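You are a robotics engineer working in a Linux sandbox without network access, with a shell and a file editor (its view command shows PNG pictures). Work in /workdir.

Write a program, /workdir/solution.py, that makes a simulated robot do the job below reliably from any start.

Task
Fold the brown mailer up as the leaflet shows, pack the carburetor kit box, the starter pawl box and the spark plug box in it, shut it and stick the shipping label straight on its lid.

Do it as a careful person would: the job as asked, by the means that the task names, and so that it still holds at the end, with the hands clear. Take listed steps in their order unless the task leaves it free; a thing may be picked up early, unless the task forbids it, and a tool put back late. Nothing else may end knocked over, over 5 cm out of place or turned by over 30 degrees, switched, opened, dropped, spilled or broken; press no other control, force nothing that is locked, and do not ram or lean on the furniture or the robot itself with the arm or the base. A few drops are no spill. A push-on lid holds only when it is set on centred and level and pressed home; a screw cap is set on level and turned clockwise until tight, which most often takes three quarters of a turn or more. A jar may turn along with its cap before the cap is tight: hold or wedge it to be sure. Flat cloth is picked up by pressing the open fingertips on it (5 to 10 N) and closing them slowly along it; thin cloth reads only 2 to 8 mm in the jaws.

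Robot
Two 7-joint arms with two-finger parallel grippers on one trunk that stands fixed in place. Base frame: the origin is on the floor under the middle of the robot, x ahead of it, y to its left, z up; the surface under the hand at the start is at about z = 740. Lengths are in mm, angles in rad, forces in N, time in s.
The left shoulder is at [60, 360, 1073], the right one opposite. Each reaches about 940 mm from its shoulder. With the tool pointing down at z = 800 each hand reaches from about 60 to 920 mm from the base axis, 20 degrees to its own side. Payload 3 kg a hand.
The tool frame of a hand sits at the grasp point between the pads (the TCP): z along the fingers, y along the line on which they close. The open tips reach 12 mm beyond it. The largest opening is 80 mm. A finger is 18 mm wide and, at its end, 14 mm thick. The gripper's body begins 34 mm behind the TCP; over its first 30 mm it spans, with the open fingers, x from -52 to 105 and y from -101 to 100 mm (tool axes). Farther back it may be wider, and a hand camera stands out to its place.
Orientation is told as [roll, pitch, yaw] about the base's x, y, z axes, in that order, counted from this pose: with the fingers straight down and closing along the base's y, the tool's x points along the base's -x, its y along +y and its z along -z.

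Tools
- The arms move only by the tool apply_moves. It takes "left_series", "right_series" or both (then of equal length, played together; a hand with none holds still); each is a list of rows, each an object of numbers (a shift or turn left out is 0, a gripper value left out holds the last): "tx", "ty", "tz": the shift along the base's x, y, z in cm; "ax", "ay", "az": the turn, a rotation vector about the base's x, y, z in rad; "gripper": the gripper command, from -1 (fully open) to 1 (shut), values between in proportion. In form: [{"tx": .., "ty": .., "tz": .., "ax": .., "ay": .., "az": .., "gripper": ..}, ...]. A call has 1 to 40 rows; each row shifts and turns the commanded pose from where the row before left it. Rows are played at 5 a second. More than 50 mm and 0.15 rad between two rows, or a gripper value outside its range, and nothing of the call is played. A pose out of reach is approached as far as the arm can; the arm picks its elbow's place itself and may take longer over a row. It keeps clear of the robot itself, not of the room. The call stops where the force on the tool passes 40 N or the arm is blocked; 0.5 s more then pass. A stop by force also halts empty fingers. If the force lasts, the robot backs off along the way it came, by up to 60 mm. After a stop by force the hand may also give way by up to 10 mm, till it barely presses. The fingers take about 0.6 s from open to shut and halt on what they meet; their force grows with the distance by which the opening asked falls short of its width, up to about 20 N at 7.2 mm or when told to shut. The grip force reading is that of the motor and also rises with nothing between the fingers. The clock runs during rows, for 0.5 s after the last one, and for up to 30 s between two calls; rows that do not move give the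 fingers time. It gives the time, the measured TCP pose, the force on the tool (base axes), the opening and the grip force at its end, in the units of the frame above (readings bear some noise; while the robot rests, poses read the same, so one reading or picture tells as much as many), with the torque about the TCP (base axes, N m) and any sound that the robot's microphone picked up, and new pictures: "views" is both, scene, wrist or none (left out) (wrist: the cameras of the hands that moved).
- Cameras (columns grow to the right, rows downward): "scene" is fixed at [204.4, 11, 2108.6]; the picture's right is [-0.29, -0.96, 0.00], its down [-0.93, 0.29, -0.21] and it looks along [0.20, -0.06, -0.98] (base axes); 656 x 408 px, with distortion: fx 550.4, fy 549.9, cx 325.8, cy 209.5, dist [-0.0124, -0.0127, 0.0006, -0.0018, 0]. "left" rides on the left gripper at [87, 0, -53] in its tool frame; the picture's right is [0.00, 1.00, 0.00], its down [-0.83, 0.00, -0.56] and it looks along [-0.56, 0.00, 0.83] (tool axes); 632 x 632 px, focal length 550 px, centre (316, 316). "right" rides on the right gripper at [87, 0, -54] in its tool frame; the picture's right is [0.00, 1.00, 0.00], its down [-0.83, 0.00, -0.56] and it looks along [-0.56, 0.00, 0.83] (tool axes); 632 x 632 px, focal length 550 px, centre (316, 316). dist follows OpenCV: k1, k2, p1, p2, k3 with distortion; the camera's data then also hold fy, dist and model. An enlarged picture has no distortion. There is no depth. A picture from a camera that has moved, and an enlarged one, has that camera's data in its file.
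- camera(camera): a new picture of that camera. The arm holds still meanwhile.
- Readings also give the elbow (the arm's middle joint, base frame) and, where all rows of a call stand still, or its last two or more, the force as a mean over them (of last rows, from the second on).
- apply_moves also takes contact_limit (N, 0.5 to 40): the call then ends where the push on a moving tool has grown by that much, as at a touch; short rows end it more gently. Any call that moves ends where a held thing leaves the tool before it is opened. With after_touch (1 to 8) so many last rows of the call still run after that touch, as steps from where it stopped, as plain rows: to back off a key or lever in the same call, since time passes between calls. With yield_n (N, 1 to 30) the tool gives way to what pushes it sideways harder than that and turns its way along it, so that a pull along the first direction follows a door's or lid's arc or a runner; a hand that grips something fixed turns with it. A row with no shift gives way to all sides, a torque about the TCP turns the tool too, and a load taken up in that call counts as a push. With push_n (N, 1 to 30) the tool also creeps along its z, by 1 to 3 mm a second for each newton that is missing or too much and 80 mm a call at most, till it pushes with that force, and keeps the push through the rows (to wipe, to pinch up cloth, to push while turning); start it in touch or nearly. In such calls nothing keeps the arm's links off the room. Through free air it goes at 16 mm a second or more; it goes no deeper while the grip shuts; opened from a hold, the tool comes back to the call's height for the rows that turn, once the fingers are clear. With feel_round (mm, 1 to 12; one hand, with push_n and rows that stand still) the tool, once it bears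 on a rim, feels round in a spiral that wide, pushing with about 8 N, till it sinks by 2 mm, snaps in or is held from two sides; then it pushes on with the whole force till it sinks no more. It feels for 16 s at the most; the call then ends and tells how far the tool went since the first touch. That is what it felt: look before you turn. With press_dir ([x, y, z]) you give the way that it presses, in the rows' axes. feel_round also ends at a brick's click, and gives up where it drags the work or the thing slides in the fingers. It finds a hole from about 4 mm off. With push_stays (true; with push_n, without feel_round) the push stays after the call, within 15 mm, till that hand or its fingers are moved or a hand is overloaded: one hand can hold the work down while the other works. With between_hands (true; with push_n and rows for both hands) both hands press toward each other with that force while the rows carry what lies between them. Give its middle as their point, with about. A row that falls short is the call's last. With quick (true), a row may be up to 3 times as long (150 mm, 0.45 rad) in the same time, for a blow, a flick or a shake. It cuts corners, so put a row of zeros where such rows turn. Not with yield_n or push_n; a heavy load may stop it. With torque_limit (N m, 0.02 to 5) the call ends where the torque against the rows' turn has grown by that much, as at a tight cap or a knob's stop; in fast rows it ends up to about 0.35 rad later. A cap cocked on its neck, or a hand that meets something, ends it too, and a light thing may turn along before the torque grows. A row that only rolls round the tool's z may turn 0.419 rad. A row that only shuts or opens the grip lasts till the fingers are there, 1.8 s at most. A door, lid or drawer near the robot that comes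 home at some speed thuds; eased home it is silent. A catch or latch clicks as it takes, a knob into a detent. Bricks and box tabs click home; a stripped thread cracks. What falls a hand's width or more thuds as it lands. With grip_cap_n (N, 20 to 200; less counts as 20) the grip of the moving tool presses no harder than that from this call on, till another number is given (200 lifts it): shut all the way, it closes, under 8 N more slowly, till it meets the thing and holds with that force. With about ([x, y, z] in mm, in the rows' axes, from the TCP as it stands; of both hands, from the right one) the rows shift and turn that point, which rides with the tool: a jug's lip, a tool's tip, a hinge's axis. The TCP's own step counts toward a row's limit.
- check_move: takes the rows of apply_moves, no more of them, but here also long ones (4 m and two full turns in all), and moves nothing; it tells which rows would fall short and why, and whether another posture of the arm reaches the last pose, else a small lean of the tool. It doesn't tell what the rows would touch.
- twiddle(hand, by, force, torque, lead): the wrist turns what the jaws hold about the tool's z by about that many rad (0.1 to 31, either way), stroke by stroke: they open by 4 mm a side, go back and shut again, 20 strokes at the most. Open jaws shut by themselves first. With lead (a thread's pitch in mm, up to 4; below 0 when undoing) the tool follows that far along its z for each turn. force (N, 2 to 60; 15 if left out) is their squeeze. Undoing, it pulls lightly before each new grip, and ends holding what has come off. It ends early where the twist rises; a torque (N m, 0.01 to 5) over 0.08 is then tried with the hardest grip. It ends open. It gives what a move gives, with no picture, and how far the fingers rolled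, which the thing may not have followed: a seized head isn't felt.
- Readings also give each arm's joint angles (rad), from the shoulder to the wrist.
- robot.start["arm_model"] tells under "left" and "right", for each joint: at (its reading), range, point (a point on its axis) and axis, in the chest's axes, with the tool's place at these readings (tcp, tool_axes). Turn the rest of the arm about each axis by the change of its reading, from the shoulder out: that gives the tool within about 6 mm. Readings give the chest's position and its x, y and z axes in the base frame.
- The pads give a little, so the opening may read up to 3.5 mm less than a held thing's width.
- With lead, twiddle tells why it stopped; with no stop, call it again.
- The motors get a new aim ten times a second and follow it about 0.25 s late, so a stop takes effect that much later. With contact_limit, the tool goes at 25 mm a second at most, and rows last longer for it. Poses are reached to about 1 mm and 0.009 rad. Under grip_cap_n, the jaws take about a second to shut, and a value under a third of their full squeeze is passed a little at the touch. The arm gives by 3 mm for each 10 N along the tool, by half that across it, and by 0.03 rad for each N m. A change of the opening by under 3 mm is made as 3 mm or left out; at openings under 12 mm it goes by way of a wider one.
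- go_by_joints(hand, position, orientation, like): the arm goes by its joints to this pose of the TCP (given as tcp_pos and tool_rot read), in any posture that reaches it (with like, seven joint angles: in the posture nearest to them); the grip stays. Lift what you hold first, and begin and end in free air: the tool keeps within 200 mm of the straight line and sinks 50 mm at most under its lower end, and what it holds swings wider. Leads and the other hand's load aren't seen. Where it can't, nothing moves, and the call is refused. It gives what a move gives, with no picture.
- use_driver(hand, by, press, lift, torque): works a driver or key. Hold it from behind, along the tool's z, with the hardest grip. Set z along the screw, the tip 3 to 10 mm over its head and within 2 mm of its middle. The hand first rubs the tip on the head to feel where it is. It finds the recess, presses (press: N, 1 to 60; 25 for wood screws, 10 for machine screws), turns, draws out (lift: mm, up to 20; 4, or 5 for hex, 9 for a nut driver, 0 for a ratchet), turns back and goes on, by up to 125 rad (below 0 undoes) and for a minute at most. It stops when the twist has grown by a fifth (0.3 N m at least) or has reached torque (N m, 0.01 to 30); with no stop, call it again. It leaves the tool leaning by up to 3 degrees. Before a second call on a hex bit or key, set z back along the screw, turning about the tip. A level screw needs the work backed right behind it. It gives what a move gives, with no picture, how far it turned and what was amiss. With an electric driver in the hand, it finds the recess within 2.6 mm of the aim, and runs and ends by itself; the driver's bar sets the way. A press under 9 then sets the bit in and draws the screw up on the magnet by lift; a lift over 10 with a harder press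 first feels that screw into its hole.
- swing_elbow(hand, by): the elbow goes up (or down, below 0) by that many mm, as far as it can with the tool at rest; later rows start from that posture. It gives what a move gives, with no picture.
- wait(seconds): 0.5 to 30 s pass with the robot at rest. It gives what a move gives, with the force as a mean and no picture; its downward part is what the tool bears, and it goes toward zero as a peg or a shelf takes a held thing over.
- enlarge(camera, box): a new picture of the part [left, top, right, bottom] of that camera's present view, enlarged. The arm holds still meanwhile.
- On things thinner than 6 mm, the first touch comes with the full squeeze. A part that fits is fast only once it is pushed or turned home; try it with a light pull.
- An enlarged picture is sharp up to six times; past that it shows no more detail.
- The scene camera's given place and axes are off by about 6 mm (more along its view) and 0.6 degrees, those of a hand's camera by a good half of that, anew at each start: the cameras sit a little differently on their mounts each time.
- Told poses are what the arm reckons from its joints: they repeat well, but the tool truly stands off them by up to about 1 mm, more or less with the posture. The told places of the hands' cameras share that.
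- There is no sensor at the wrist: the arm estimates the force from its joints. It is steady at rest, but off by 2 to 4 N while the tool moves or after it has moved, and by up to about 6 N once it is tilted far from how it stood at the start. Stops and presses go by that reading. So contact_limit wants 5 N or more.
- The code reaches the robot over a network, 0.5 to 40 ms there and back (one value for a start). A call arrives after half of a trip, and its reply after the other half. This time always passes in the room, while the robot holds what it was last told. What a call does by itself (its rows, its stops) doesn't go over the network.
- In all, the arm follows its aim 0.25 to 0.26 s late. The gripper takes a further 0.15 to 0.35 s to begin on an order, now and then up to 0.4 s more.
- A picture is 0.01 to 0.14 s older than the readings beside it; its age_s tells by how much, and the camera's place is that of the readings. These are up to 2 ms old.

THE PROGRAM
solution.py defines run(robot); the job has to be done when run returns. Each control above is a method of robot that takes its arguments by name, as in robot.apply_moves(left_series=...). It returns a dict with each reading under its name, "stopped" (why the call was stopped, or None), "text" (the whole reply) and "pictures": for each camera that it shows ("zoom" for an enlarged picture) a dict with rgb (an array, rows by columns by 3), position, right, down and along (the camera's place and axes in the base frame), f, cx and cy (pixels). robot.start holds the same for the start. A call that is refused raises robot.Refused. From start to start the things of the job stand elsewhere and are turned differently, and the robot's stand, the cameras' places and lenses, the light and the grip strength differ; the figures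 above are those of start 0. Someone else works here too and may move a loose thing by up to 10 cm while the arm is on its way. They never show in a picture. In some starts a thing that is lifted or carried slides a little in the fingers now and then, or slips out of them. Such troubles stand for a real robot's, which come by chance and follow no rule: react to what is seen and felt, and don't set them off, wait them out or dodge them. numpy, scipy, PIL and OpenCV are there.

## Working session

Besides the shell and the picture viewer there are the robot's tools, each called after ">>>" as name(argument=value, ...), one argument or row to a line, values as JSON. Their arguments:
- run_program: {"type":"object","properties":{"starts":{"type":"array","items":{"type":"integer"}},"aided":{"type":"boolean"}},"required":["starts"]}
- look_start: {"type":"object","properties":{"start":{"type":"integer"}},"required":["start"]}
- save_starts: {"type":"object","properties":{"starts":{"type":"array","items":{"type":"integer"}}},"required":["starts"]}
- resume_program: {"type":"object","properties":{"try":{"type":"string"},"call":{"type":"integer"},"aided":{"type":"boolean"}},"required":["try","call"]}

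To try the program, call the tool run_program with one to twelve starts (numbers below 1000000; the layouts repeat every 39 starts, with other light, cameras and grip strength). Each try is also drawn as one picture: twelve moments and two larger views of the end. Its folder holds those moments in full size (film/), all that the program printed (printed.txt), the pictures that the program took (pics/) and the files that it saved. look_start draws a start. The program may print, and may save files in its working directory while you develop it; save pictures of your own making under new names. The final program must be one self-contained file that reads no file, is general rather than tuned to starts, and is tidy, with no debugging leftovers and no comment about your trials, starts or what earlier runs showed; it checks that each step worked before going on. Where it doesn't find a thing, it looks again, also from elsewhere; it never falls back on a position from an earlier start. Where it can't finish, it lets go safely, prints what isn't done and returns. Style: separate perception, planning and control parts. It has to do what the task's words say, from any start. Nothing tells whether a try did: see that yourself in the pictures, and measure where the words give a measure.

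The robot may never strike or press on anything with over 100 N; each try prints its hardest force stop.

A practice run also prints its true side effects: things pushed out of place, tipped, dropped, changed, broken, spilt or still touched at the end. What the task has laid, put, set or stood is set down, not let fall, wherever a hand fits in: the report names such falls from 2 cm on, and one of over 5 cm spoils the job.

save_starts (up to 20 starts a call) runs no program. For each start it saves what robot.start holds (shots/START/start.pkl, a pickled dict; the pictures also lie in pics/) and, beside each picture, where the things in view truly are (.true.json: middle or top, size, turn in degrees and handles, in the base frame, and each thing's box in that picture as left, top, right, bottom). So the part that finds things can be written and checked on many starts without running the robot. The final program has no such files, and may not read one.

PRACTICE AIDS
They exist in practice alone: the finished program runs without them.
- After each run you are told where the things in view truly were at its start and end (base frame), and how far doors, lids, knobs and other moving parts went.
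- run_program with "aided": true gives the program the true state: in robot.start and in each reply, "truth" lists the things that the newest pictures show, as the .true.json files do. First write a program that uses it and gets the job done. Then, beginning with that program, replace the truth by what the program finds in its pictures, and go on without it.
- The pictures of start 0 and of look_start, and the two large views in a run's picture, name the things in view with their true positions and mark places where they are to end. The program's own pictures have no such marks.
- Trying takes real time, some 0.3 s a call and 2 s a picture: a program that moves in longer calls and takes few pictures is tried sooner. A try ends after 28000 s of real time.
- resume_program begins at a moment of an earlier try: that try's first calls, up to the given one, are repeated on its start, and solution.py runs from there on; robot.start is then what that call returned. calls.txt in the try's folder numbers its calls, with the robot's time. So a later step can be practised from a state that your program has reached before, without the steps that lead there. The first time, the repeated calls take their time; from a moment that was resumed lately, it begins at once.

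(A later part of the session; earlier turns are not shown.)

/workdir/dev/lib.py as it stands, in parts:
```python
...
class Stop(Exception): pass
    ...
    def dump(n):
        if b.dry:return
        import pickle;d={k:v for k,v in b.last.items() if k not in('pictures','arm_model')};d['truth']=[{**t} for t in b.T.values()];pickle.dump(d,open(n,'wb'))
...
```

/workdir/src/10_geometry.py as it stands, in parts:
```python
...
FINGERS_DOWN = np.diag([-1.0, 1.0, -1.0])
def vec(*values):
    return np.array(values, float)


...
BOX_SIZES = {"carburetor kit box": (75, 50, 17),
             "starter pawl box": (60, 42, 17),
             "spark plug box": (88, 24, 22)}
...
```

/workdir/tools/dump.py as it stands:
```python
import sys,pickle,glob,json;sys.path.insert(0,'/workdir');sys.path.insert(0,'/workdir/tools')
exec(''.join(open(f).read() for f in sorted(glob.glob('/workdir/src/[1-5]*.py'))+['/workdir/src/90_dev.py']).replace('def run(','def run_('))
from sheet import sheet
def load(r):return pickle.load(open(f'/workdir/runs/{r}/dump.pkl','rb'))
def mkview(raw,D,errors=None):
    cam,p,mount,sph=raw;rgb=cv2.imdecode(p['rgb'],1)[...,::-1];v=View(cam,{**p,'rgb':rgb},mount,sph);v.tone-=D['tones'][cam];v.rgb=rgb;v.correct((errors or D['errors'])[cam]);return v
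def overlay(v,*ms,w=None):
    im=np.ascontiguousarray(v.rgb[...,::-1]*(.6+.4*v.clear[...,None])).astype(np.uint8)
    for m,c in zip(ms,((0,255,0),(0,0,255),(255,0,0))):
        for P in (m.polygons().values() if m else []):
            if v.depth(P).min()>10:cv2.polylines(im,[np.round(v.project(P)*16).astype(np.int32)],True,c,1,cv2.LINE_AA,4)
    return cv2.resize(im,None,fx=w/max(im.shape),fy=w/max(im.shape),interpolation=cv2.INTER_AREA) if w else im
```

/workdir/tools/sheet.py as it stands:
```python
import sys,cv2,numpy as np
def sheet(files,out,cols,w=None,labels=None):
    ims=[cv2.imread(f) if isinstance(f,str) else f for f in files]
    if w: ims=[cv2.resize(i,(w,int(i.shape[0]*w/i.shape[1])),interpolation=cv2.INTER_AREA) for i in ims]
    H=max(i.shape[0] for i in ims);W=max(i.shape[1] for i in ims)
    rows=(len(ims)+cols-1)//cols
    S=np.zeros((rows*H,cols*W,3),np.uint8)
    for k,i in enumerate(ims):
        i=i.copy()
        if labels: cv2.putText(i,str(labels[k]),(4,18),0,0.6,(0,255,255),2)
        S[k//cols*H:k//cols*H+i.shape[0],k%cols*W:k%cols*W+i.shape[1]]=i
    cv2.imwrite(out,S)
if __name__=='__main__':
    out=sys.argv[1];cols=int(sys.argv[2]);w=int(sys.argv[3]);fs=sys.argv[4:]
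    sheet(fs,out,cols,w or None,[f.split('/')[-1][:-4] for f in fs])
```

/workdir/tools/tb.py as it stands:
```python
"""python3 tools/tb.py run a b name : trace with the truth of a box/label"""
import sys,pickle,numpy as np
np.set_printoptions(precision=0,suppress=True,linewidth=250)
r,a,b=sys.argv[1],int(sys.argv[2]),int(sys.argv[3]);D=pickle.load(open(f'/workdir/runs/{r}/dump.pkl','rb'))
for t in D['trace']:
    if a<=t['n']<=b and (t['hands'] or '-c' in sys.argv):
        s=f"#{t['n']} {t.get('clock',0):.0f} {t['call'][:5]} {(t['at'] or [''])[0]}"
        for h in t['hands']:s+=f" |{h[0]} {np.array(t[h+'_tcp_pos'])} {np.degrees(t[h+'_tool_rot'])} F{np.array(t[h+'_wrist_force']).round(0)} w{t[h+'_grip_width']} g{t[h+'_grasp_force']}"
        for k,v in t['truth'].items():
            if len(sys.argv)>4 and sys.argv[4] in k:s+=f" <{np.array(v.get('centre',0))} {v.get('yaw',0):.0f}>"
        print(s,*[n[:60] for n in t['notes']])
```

```bash
cd /workdir; grep -h REFUSED runs/071_*/log.txt | cut -c1-200; python3 tools/tb.py 071_start19 49 56| cut -c1-260;  python3 tools/tb.py 071_start23 61 64| cut -c1-260; python3 tools/tb.py 071_start25 64 90 | grep stroke| cut -c1-260; python3 - <<'E'
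import pickle,numpy as np
np.set_printoptions(precision=2,suppress=True)
for r,ns in (('19',(54,55)),('23',(62,63)),('25',(65,66,87,88))):
    D=pickle.load(open(f'/workdir/runs/071_start{r}/dump.pkl','rb'))
    for t in D['trace']:
        if t['n'] in ns: print(r,t['n'],np.array(t['left_joint angles']),np.array(t['right_joint angles']),t['left_wrist_torque'],t['right_wrist_torque'])
E
sed -n 53,57p runs/071_start19/calls.txt | cut -c1-600
```

```text
#34 48s REFUSED go_by_joints left [353.4 224.7 884.2] it found no way there; nothing moved
#528 824s REFUSED go_by_joints right [ 446.9 -291.3  994.8] it found no way there; nothing moved
#530 826s REFUSED go_by_joints right [ 446.9 -291.3  994.8] it found no way there; nothing moved
#33 46s REFUSED go_by_joints left [376.3 274.8 884.2] it found no way there; nothing moved
#58 74s REFUSED go_by_joints left [375.2 274.3 884.2] it found no way there; nothing moved
#480 769s REFUSED go_by_joints right [604.   55.1 994.1] it found no way there; nothing moved
#285 489s REFUSED go_by_joints right [ 396.2 -284.   860.7] it found no way there; nothing moved
#249 426s REFUSED go_by_joints right [ 397.3 -285.2  860.7] it found no way there; nothing moved
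#651 995s REFUSED go_by_joints right [ 423.7 -414.7  943.6] it found no way there; nothing moved
#584 868s REFUSED go_by_joints right [ 578.7 -204.4  994.8] it found no way there; nothing moved
#49 78 go_by stroke:1836 |r [ 536. -111.  903.] [-0.  0. 47.] F[ 0. -0.  1.] w0.0 g27.9
#53 80 apply stroke:1840 |l [713.  80. 768.] [  -0.    0. -133.] F[-1. -1.  1.] w0.0 g30.9 |r [ 536. -111.  768.] [-0.  0. 47.] F[1. 0. 0.] w0.0 g28.4
#54 82 apply stroke:1842 |l [712.  79. 755.] [  -0.    0. -133.] F[-2.  0.  7.] w0.0 g31.1 |r [ 536. -111.  755.] [-0.  0. 47.] F[-1. -1.  9.] w0.0 g28.6
#55 85 apply stroke:1844 |l [576.  95. 756.] [  0.  -0. -84.] F[-1. -1.  1.] w0.0 g30.5 |r [ 604. -164.  755.] [ 0.  0. 96.] F[1. 0. 0.] w8.4 g0.1 STOP stopped in row 14 (right hand): the force on the tool p
#56 87 apply let_go:1749 |r [ 604. -164.  755.] [ 0.  0. 96.] F[ 1. -0.  0.] w32.0 g0.1
#61 94 apply stroke:1840 |l [591. 245. 768.] [   0.   -0. -114.] F[ 0. -2.  0.] w0.0 g18.6 |r [485.   8. 768.] [-0.  0. 66.] F[2. 0. 2.] w0.0 g19.3
#62 96 apply stroke:1842 |l [591. 245. 755.] [   0.    0. -114.] F[-3. -0.  9.] w0.0 g18.9 |r [485.   7. 755.] [-0.  0. 66.] F[ 2. -2.  3.] w0.0 g18.9
#63 99 apply stroke:1844 |l [442. 137. 756.] [  0.   0. -78.] F[ 0. -2. -1.] w9.7 g0.5 |r [ 496. -118.  755.] [  0.  -0. 102.] F[ 1. -2.  2.] w0.0 g18.5 STOP stopped in row 15 (left hand): the force on the tool pa
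#64 102 apply let_go:1749 |l [441. 137. 756.] [  0.   0. -78.] F[-1. -2. -1.] w34.0 g0.0
#64 91 apply stroke:1840 |l [666.  21. 768.] [   0.   -0. -129.] F[-0.  0.  0.] w0.0 g27.1 |r [ 504. -181.  768.] [-0.  0. 51.] F[ 0. -1.  0.] w0.0 g31.1
#65 93 apply stroke:1842 |l [667.  22. 755.] [   0.   -0. -129.] F[-3.  2.  8.] w0.0 g27.0 |r [ 504. -181.  755.] [-0.  0. 51.] F[-2. -4.  8.] w0.0 g30.7
#66 95 apply stroke:1844 |l [611.  61. 756.] [   0.   -0. -101.] F[-1.  1.  1.] w0.0 g26.5 |r [ 556. -193.  756.] [ 0.  0. 78.] F[ 0. -1. -1.] w9.9 g0.0 STOP stopped in row 8 (right hand): the force on the tool pa
#79 110 apply stroke:1836 |r [ 592. -255.  927.] [ 0. -6. 90.] F[ 1. -1. -2.] w0.0 g31.5
#80 112 go_by stroke:1836 |r [ 541. -189.  902.] [ 0.  0. 72.] F[ 2. -1. -0.] w0.0 g31.0
#81 113 apply stroke:1836 |l [592. 248. 927.] [  0.  -6. -90.] F[-1. -0.  1.] w0.0 g31.4
#82 115 go_by stroke:1836 |l [623.  58. 902.] [  -0.   -0. -108.] F[-1.  1.  0.] w0.0 g31.5
#86 116 apply stroke:1840 |l [623.  58. 768.] [  -0.   -0. -109.] F[-1. -1.  2.] w0.0 g31.0 |r [ 541. -189.  768.] [ 0.  0. 72.] F[1. 1. 1.] w0.0 g31.1
#87 119 apply stroke:1842 |l [622.  58. 755.] [  -0.   -0. -109.] F[-0.  1.  1.] w0.0 g30.9 |r [ 541. -189.  756.] [ 0.  0. 72.] F[-2. -3.  8.] w0.0 g31.1
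#88 120 apply stroke:1844 |l [588.  75. 756.] [  0.   0. -92.] F[-1.  1.  2.] w0.0 g30.7 |r [ 577. -184.  756.] [ 0.  0. 87.] F[ 0. -0. -0.] w1.2 g3.2 STOP stopped in row 5 (right hand): the force on the tool pa
19 54 [-0.19  1.18  0.8   1.41 -0.94  0.96 -1.46] [-0.53  0.96  0.95  2.12 -1.23  0.79  0.42] [0.01, -0.06, -0.12] [-0.1, 0.12, 0.1]
19 55 [-0.24  0.83  0.69  2.   -0.9   0.63 -0.41] [-0.61  1.05  0.97  1.97 -1.22  0.87 -0.62] [0.14, -0.23, -0.1] [-0.06, 0.06, -0.02]
23 62 [-0.79  0.98  0.95  2.1  -1.23  0.8  -1.02] [-0.24  0.98  0.92  2.04 -1.18  0.8   0.29] [0.34, 0.03, -0.02] [0.03, 0.3, 0.17]
23 63 [-0.59  0.78  0.92  2.42 -1.31  0.62  0.05] [-0.55  0.89  0.94  2.25 -1.26  0.72 -0.47] [0.17, -0.07, 0.07] [0.01, 0.02, -0.02]
25 65 [-0.17  1.19  0.88  1.49 -1.04  0.98 -1.23] [-0.74  0.91  0.98  2.3  -1.33  0.74  0.35] [-0.07, 0.03, 0.07] [0.23, -0.04, 0.11]
25 66 [-0.27  1.01  0.82  1.8  -1.02  0.82 -0.69] [-0.74  0.98  0.99  2.16 -1.28  0.81 -0.25] [-0.09, -0.06, -0.06] [0.01, -0.1, 0.19]
25 87 [-0.29  1.07  0.87  1.75 -1.06  0.88 -0.81] [-0.72  0.94  0.97  2.2  -1.27  0.78 -0.1 ] [-0.31, -0.03, 0.2] [0.16, -0.17, 0.18]
25 88 [-0.32  0.97  0.83  1.91 -1.05  0.78 -0.48] [-0.69  1.    0.97  2.08 -1.25  0.83 -0.44] [-0.2, -0.13, -0.05] [0.13, -0.05, 0.01]
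53 79.5 s apply_moves
54 81.7 s apply_moves
55 84.9 s apply_moves
56 87.1 s apply_moves
57 88.6 s apply_moves
```

```bash
cd /workdir; for s in 2 7 23; do echo == $s; grep -n -B1 -A2 -e 'left the tool' -e 'lost their' -e 'not in the mailer' -e 'get hold' runs/071_start$s/log.txt | grep -v ' true ' | cut -c1-200; done; grep -h -c 'left the tool' runs/06[5-9]*/log.txt runs/070*/log.txt | tr '\n' ' '
```

```text
== 2
3-#33 46s REFUSED go_by_joints left [376.3 274.8 884.2] it found no way there; nothing moved
4:#42 58s ['go_round:1669'] STOP stopped (left hand): the held thing left the tool; the commanded pose is now the measured one
5:#42 58s FAILED stopped (left hand): the held thing left the tool; the commanded pose is now the measured one
7-#53 68s --- 1 slide the blank to the table's edge
--
40:#299 469s ['lock_side:2047'] STOP stopped in row 11 (left hand): the held thing left the tool; the commanded pose is now the measured one
41-#303 476s ['lock_side:2056'] heard: click, click
--
46:#328 519s ['lock_side:2047'] STOP stopped in row 10 (right hand): the held thing left the tool; the commanded pose is now the measured one
47-#331 524s ['lock_side:2055'] heard: click, click
== 7
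2-#30 41s --- 1 slide the blank to the table's edge
3:#43 59s ['go_round:1669'] STOP stopped (left hand): the held thing left the tool; the commanded pose is now the measured one
4:#43 59s FAILED stopped (left hand): the held thing left the tool; the commanded pose is now the measured one
6-#55 70s --- 1 slide the blank to the table's edge
7-#83 105s ['set_down:1720'] STOP stopped in row 12 (left hand): the force on the tool changed by as much as was asked; the commanded pose now lies on the row's line, as far along as t
8:#96 124s ['pick_box:1893'] STOP stopped in row 4 (left hand): the held thing left the tool; the commanded pose is now the measured one
9:#96 124s FAILED the fingers have lost their hold
11-#108 136s --- 1 slide the blank to the table's edge
--
44:#342 526s ['lock_side:2049'] STOP stopped in row 2 (left hand): the held thing left the tool; the commanded pose is now the measured one
45-#345 532s ['lock_side:2056'] heard: click, click
--
50:#371 574s ['lock_side:2049'] STOP stopped in row 3 (right hand): the held thing left the tool; the commanded pose is now the measured one
51-#373 578s ['lock_side:2055'] heard: click, click
== 23
35:#273 469s ['lock_side:2047'] STOP stopped in row 10 (left hand): the held thing left the tool; the commanded pose is now the measured one
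36-#277 476s ['lock_side:2056'] heard: click, click
--
42:#303 520s ['lock_side:2047'] STOP stopped in row 11 (right hand): the held thing left the tool; the commanded pose is now the measured one
43-#305 523s ['lock_side:2049'] heard: click, click
--
49:#353 590s ['set_down:1720'] STOP stopped in row 9 (left hand): the held thing left the tool; the commanded pose is now the measured one
50:#353 590s FAILED the fingers have lost their hold
52-#368 606s --- 11 pack the carburetor kit box
53-#368 606s --- 12 pack the starter pawl box
54:#382 629s ['go_round:1669'] heard: thud STOP stopped (left hand): the held thing left the tool; the commanded pose is now the measured one
55:#382 629s FAILED stopped (left hand): the held thing left the tool; the commanded pose is now the measured one
57-#395 642s --- 12 pack the starter pawl box
--
62-#433 681s ['pick_box:1889'] STOP stopped in row 5 (left hand): the force on the tool changed by as much as was asked; the commanded pose now lies on the row's line, as far along as th
63:#434 683s FAILED the fingers do not get hold of the starter pawl box
65-#447 696s --- 12 pack the starter pawl box
--
70-#480 729s ['pick_box:1889'] STOP stopped in row 5 (left hand): the force on the tool changed by as much as was asked; the commanded pose now lies on the row's line, as far along as th
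71:#481 731s FAILED the fingers do not get hold of the starter pawl box
0 0 0 0 0 0 0 0 0 0 0 0 0 0 0 0 0 0 0 0 0 0 0 0 0 1 0 0 0 2 2 0 0 0 
```

```bash
cd /workdir; python3 tools/tb.py 071_start2 37 45 box | cut -c1-250;python3 tools/tb.py 071_start7 38 45 box | cut -c1-250; python3 tools/tb.py 071_start7 92 97 box | cut -c1-250; python3 tools/tb.py 071_start23 345 355 carb | cut -c1-250; python3 tools/tb.py 071_start23 377 384 pawl | cut -c1-250; cat runs/071_start23/printed.txt | head -20
```

```text
#37 50 apply pick_box:1888 |l [375. 274. 788.] [  0.   0. -76.] F[-1.  0.  1.] w66.0 g0.0 <[377. 276. 748.] -76> <[704. 293. 748.] -164> <[547. 339. 751.] -137>
#38 52 apply pick_box:1889 |l [375. 274. 759.] [  0.   0. -76.] F[ 1. -1.  1.] w66.0 g0.0 <[377. 276. 748.] -76> <[704. 293. 748.] -164> <[547. 339. 751.] -137>
#39 54 apply pick_box:1890 |l [375. 274. 759.] [  0.   0. -76.] F[ 1. -1.  1.] w46.2 g22.2 <[375. 276. 749.] -76> <[704. 293. 748.] -164> <[547. 339. 751.] -137>
#40 56 apply pick_box:1893 |l [375. 274. 864.] [ -0.   0. -76.] F[-0. -0. -1.] w46.2 g22.0 <[374. 276. 854.] -76> <[704. 293. 748.] -164> <[547. 339. 751.] -137>
#41 57 go_by go_round:1669 |l [419. 354. 839.] [  0.   0. -76.] F[-0. -0. -0.] w46.2 g22.0 <[418. 356. 829.] -76> <[704. 293. 748.] -164> <[547. 339. 751.] -137>
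#42 58 go_by go_round:1669 |l [435. 378. 836.] [  0.  -0. -76.] F[ 2.  0. -1.] w41.6 g0.1 <[423. 357. 748.] -76> <[704. 293. 748.] -164> <[547. 339. 751.] -137> STOP stopped (left hand): the held thing left the tool; the 
#43 59 apply let_go:1749 |r [ 509. -390.  982.] [-0.  0. 90.] F[ 1.  1. -0.] w80.0 g0.0 <[423. 357. 748.] -76> <[704. 293. 748.] -164> <[547. 339. 751.] -137>
#44 61 apply let_go:1749 |l [435. 376. 836.] [  1.  -0. -76.] F[0. 1. 0.] w65.5 g0.1 <[423. 357. 748.] -76> <[704. 293. 748.] -164> <[547. 339. 751.] -137>
#45 62 apply let_go:1751 |l [433. 376. 907.] [  1.  -0. -76.] F[ 0.  1. -1.] w65.5 g0.1 <[423. 357. 748.] -76> <[704. 293. 748.] -164> <[547. 339. 751.] -137>
#39 53 apply pick_box:1888 |l [809. 234. 788.] [ -0.   0. -64.] F[-1. -1.  1.] w58.0 g0.1 <[698. 345. 748.] 102> <[808. 236. 748.] -64> <[476. 302. 751.] -22>
#40 55 apply pick_box:1889 |l [810. 234. 759.] [ -0.   0. -64.] F[-0. -2.  1.] w58.0 g0.1 <[698. 345. 748.] 102> <[808. 236. 748.] -64> <[476. 302. 751.] -22>
#41 56 apply pick_box:1890 |l [810. 234. 760.] [ -0.   0. -64.] F[-0. -2.  1.] w40.3 g27.7 <[698. 345. 748.] 102> <[809. 236. 749.] -64> <[476. 302. 751.] -22>
#42 58 apply pick_box:1893 |l [809. 235. 864.] [ -0.   0. -64.] F[-0. -3.  0.] w40.3 g28.2 <[698. 345. 748.] 102> <[809. 237. 853.] -64> <[476. 302. 751.] -22>
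#43 59 go_by go_round:1669 |l [778. 430. 822.] [ -0.  -0. -64.] F[-1. -2.  0.] w34.5 g0.0 <[698. 345. 748.] 102> <[783. 411. 748.] -63> <[476. 302. 751.] -22> STOP stopped (left hand): the held thing left the tool; the 
#44 61 apply let_go:1749 |l [778. 427. 822.] [ -0.  -0. -64.] F[-0. -1. -0.] w58.6 g0.0 <[698. 345. 748.] 102> <[783. 411. 748.] -63> <[476. 302. 751.] -22>
#45 62 apply let_go:1751 |l [778. 428. 892.] [ -0.  -0. -64.] F[-0. -2. -0.] w58.6 g0.0 <[698. 345. 748.] 102> <[783. 411. 748.] -63> <[476. 302. 751.] -22>
#93 119 apply pick_box:1888 |l [476. 300. 792.] [ -0.   0. -23.] F[-0. -1.  1.] w40.0 g0.1 <[698. 345. 748.] 102> <[772. 442. 748.] -63> <[476. 302. 751.] -22>
#94 121 apply pick_box:1889 |l [476. 300. 764.] [ -0.   0. -23.] F[-2. -2.  2.] w40.0 g0.1 <[698. 345. 748.] 102> <[772. 442. 748.] -63> <[476. 302. 751.] -22>
#95 123 apply pick_box:1890 |l [476. 300. 764.] [ -0.   0. -23.] F[-2. -2.  2.] w22.9 g31.6 <[698. 345. 748.] 102> <[772. 442. 748.] -63> <[475. 301. 751.] -23>
#96 124 apply pick_box:1893 |l [476. 300. 840.] [ -0.   0. -22.] F[ 0. -2.  1.] w13.9 g0.0 <[698. 345. 748.] 102> <[772. 442. 748.] -63> <[475. 304. 751.] -23> STOP stopped in row 4 (left hand): the held thing left the t
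#97 125 apply let_go:1749 |r [ 510. -390.  982.] [-0.  0. 90.] F[-1.  0. -0.] w80.0 g0.1 <[698. 345. 748.] 102> <[772. 442. 748.] -63> <[475. 304. 751.] -23>
#345 582 go_by go_round:1669 |l [440. 444. 864.] [12.  0. -1.] F[ 2. -2. -2.] w48.2 g22.6 <[438. 445. 854.] 179>
#346 583 go_by go_round:1669 |l [436. 335. 863.] [12.  0. -1.] F[-0. -1. -1.] w48.2 g23.7 <[434. 337. 853.] 179>
#347 585 go_by go_round:1669 |l [432. 212. 863.] [12.  0. -1.] F[ 1. -1. -1.] w48.2 g23.0 <[430. 214. 853.] 179>
#348 586 go_by go_round:1669 |l [428. 105. 864.] [12. -0. -1.] F[ 0. -2. -1.] w48.2 g23.1 <[426. 107. 854.] 179>
#349 588 go_by go_round:1669 |l [425.  -4. 863.] [12. -0. -1.] F[-0. -1. -1.] w48.2 g22.6 <[422.  -1. 854.] 179>
#353 590 apply set_down:1720 |l [425.  -3. 823.] [12. -0. -1.] F[ 2. -2. -1.] w38.6 g0.0 <[422.   9. 751.] 179> STOP stopped in row 9 (left hand): the held thing left the t
#354 593 apply let_go:1749 |r [ 487. -291.  927.] [ 0. -6. 90.] F[-0. -1.  0.] w53.9 g0.0 <[422.   9. 751.] 179>
#355 594 apply let_go:1749 |l [425.  -3. 823.] [12. -0. -1.] F[ 2. -2. -1.] w65.6 g0.0 <[422.   9. 751.] 179>
#377 621 apply pick_box:1889 |l [674. 557. 759.] [ 0.  0. 74.] F[-0. -2. -1.] w57.6 g0.1 <[672. 559. 748.] -105>
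#378 623 apply pick_box:1890 |l [674. 557. 759.] [ 0. -0. 74.] F[-1. -1.  0.] w40.4 g23.1 <[674. 558. 749.] -105>
#379 624 apply pick_box:1893 |l [673. 558. 864.] [ 0.  0. 74.] F[ 1. -0. -3.] w40.4 g23.1 <[674. 558. 853.] -105>
#380 626 go_by go_round:1669 |l [611. 557. 863.] [-2.  3. 54.] F[-0. -0. -1.] w40.4 g23.0 <[612. 557. 853.] -126>
#381 628 go_by go_round:1669 |l [440. 558. 863.] [-12.   0.  -1.] F[ 0. -1. -1.] w40.4 g22.9 <[441. 555. 852.] 179>
#382 629 go_by go_round:1669 |l [448. 480. 865.] [-11.  -0.  -1.] F[ 1. -2.  0.] w33.7 g0.1 <[449. 485. 748.] -173> heard: thud STOP stopped (left hand): the held thing left the tool; the 
#383 630 apply let_go:1749 |l [447. 484. 864.] [-12.  -0.  -1.] F[ 1. -2. -2.] w57.8 g0.0 <[449. 485. 748.] -173>
#384 632 apply let_go:1751 |l [446. 498. 933.] [-12.  -0.  -1.] F[ 1. -1. -2.] w57.8 g0.1 <[449. 485. 748.] -173>
Trying to slide the blank to the table's edge: stopped in row 15 (left hand): the force on the tool passed its limit at 40 N (the readings are from after the stop); the commanded pose is now the measured one
Trying to pack the carburetor kit box: the fingers have lost their hold
Trying to pack the starter pawl box: stopped (left hand): the held thing left the tool; the commanded pose is now the measured one
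Trying to pack the starter pawl box: the fingers do not get hold of the starter pawl box
Trying to pack the starter pawl box: the fingers do not get hold of the starter pawl box
undone ['pack the starter pawl box'] 743s
```

```bash
cd /workdir; cat > /tmp/sl.py <<'E'
import sys;sys.path.insert(0,'/workdir/tools')
from dump import *
import glob
for r in sorted(glob.glob('runs/07[01]_*')):
    try:D=load(r[5:])
    except Exception:continue
    out=[];cur=None
    for t in D['trace']:
        for h in t['hands']:
            R=Rotation.from_euler('xyz',t[h+'_tool_rot']).as_matrix()@FINGERS_DOWN
            for k in BOX_SIZES:
                if k in t['truth'] and t[h+'_grasp_force']>10 and abs(t[h+'_grip_width']-BOX_SIZES[k][1])<5:
                    d=(vec(*t['truth'][k]['centre'])-t[h+'_tcp_pos'])@R
                    if np.linalg.norm(d)<40:
                        if t['at'][0].startswith('pick_box') and t[h+'_tcp_pos'][2]<780:cur=[k[:4],d,0];out.append(cur)
                        elif cur:cur[2]=max(cur[2],np.linalg.norm(d-cur[1]))
    print(r[5:],[(a,round(b[2],1),round(c,1)) for a,b,c in out])
E
python3 /tmp/sl.py | sed 's/np.float64//g'
```

```text
070_start14 [('star', (10.4), (1.0)), ('spar', (13.2), (1.0)), ('carb', (10.2), (1.3)), ('star', (10.4), (0.7)), ('spar', (12.9), (1.1))]
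070_start19 [('spar', (13.0), (2.7))]
070_start2 [('carb', (10.5), (1.1))]
070_start20 [('carb', (10.0), (1.1)), ('star', (10.0), (0.9)), ('spar', (13.3), (0.7)), ('carb', (10.1), (4.7)), ('star', (9.6), (1.3)), ('spar', (12.8), (1.5))]
070_start23 [('star', (9.9), (6.7))]
070_start24 [('star', (9.8), (1.0)), ('spar', (13.0), (0.7))]
070_start25 [('carb', (9.7), (1.5))]
070_start27 [('carb', (10.3), (1.1)), ('star', (9.3), (2.1)), ('spar', (13.4), (0.9))]
070_start32 [('spar', (13.0), (0.8))]
070_start34 []
070_start35 []
070_start7 [('star', (10.2), (0.8)), ('spar', (13.1), (0.8))]
071_start14 [('star', (10.1), (1.1)), ('spar', (12.9), (0.8)), ('carb', (10.3), (0.8)), ('star', (9.7), (1.1)), ('spar', (13.3), (1.1))]
071_start19 [('spar', (13.3), (0.8)), ('carb', (9.6), (1.3)), ('star', (10.7), (1.2)), ('spar', (12.3), (1.0))]
071_start2 [('carb', (9.7), (1.3)), ('carb', (10.0), (1.0)), ('carb', (10.3), (1.4)), ('star', (10.2), (3.1)), ('spar', (12.8), (2.6))]
071_start20 [('carb', (10.1), (0.8)), ('star', (10.6), (1.2)), ('spar', (13.5), (0.8)), ('carb', (9.7), (1.4)), ('star', (9.8), (1.0)), ('spar', (12.9), (1.0))]
071_start23 [('star', (10.1), (1.3)), ('carb', (9.6), (1.2)), ('star', (9.9), (1.6))]
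071_start24 [('carb', (9.7), (0.9)), ('star', (10.1), (1.1)), ('spar', (13.5), (0.8)), ('carb', (10.0), (1.9)), ('star', (9.9), (1.4)), ('spar', (13.4), (0.9))]
071_start25 [('carb', (9.4), (1.4)), ('carb', (10.0), (1.2)), ('star', (10.0), (0.8)), ('spar', (13.3), (0.8))]
071_start27 [('carb', (10.5), (1.3)), ('star', (10.1), (1.6)), ('spar', (13.6), (0.8))]
071_start32 [('spar', (13.2), (0.7)), ('carb', (9.5), (2.1)), ('star', (10.1), (4.3)), ('spar', (13.3), (1.0))]
071_start34 [('carb', (9.8), (1.4)), ('star', (10.1), (1.1)), ('spar', (13.5), (1.8))]
071_start35 [('carb', (9.8), (1.2)), ('spar', (12.5), (1.1)), ('carb', (10.3), (1.5)), ('star', (10.4), (1.0)), ('spar', (12.9), (1.3))]
071_start7 [('star', (10.5), (0.8)), ('star', (10.4), (4.7)), ('spar', (13.3), 0), ('spar', (13.2), (1.0)), ('carb', (10.0), (1.0)), ('star', (10.6), (0.9)), ('spar', (13.1), (0.9))]
```

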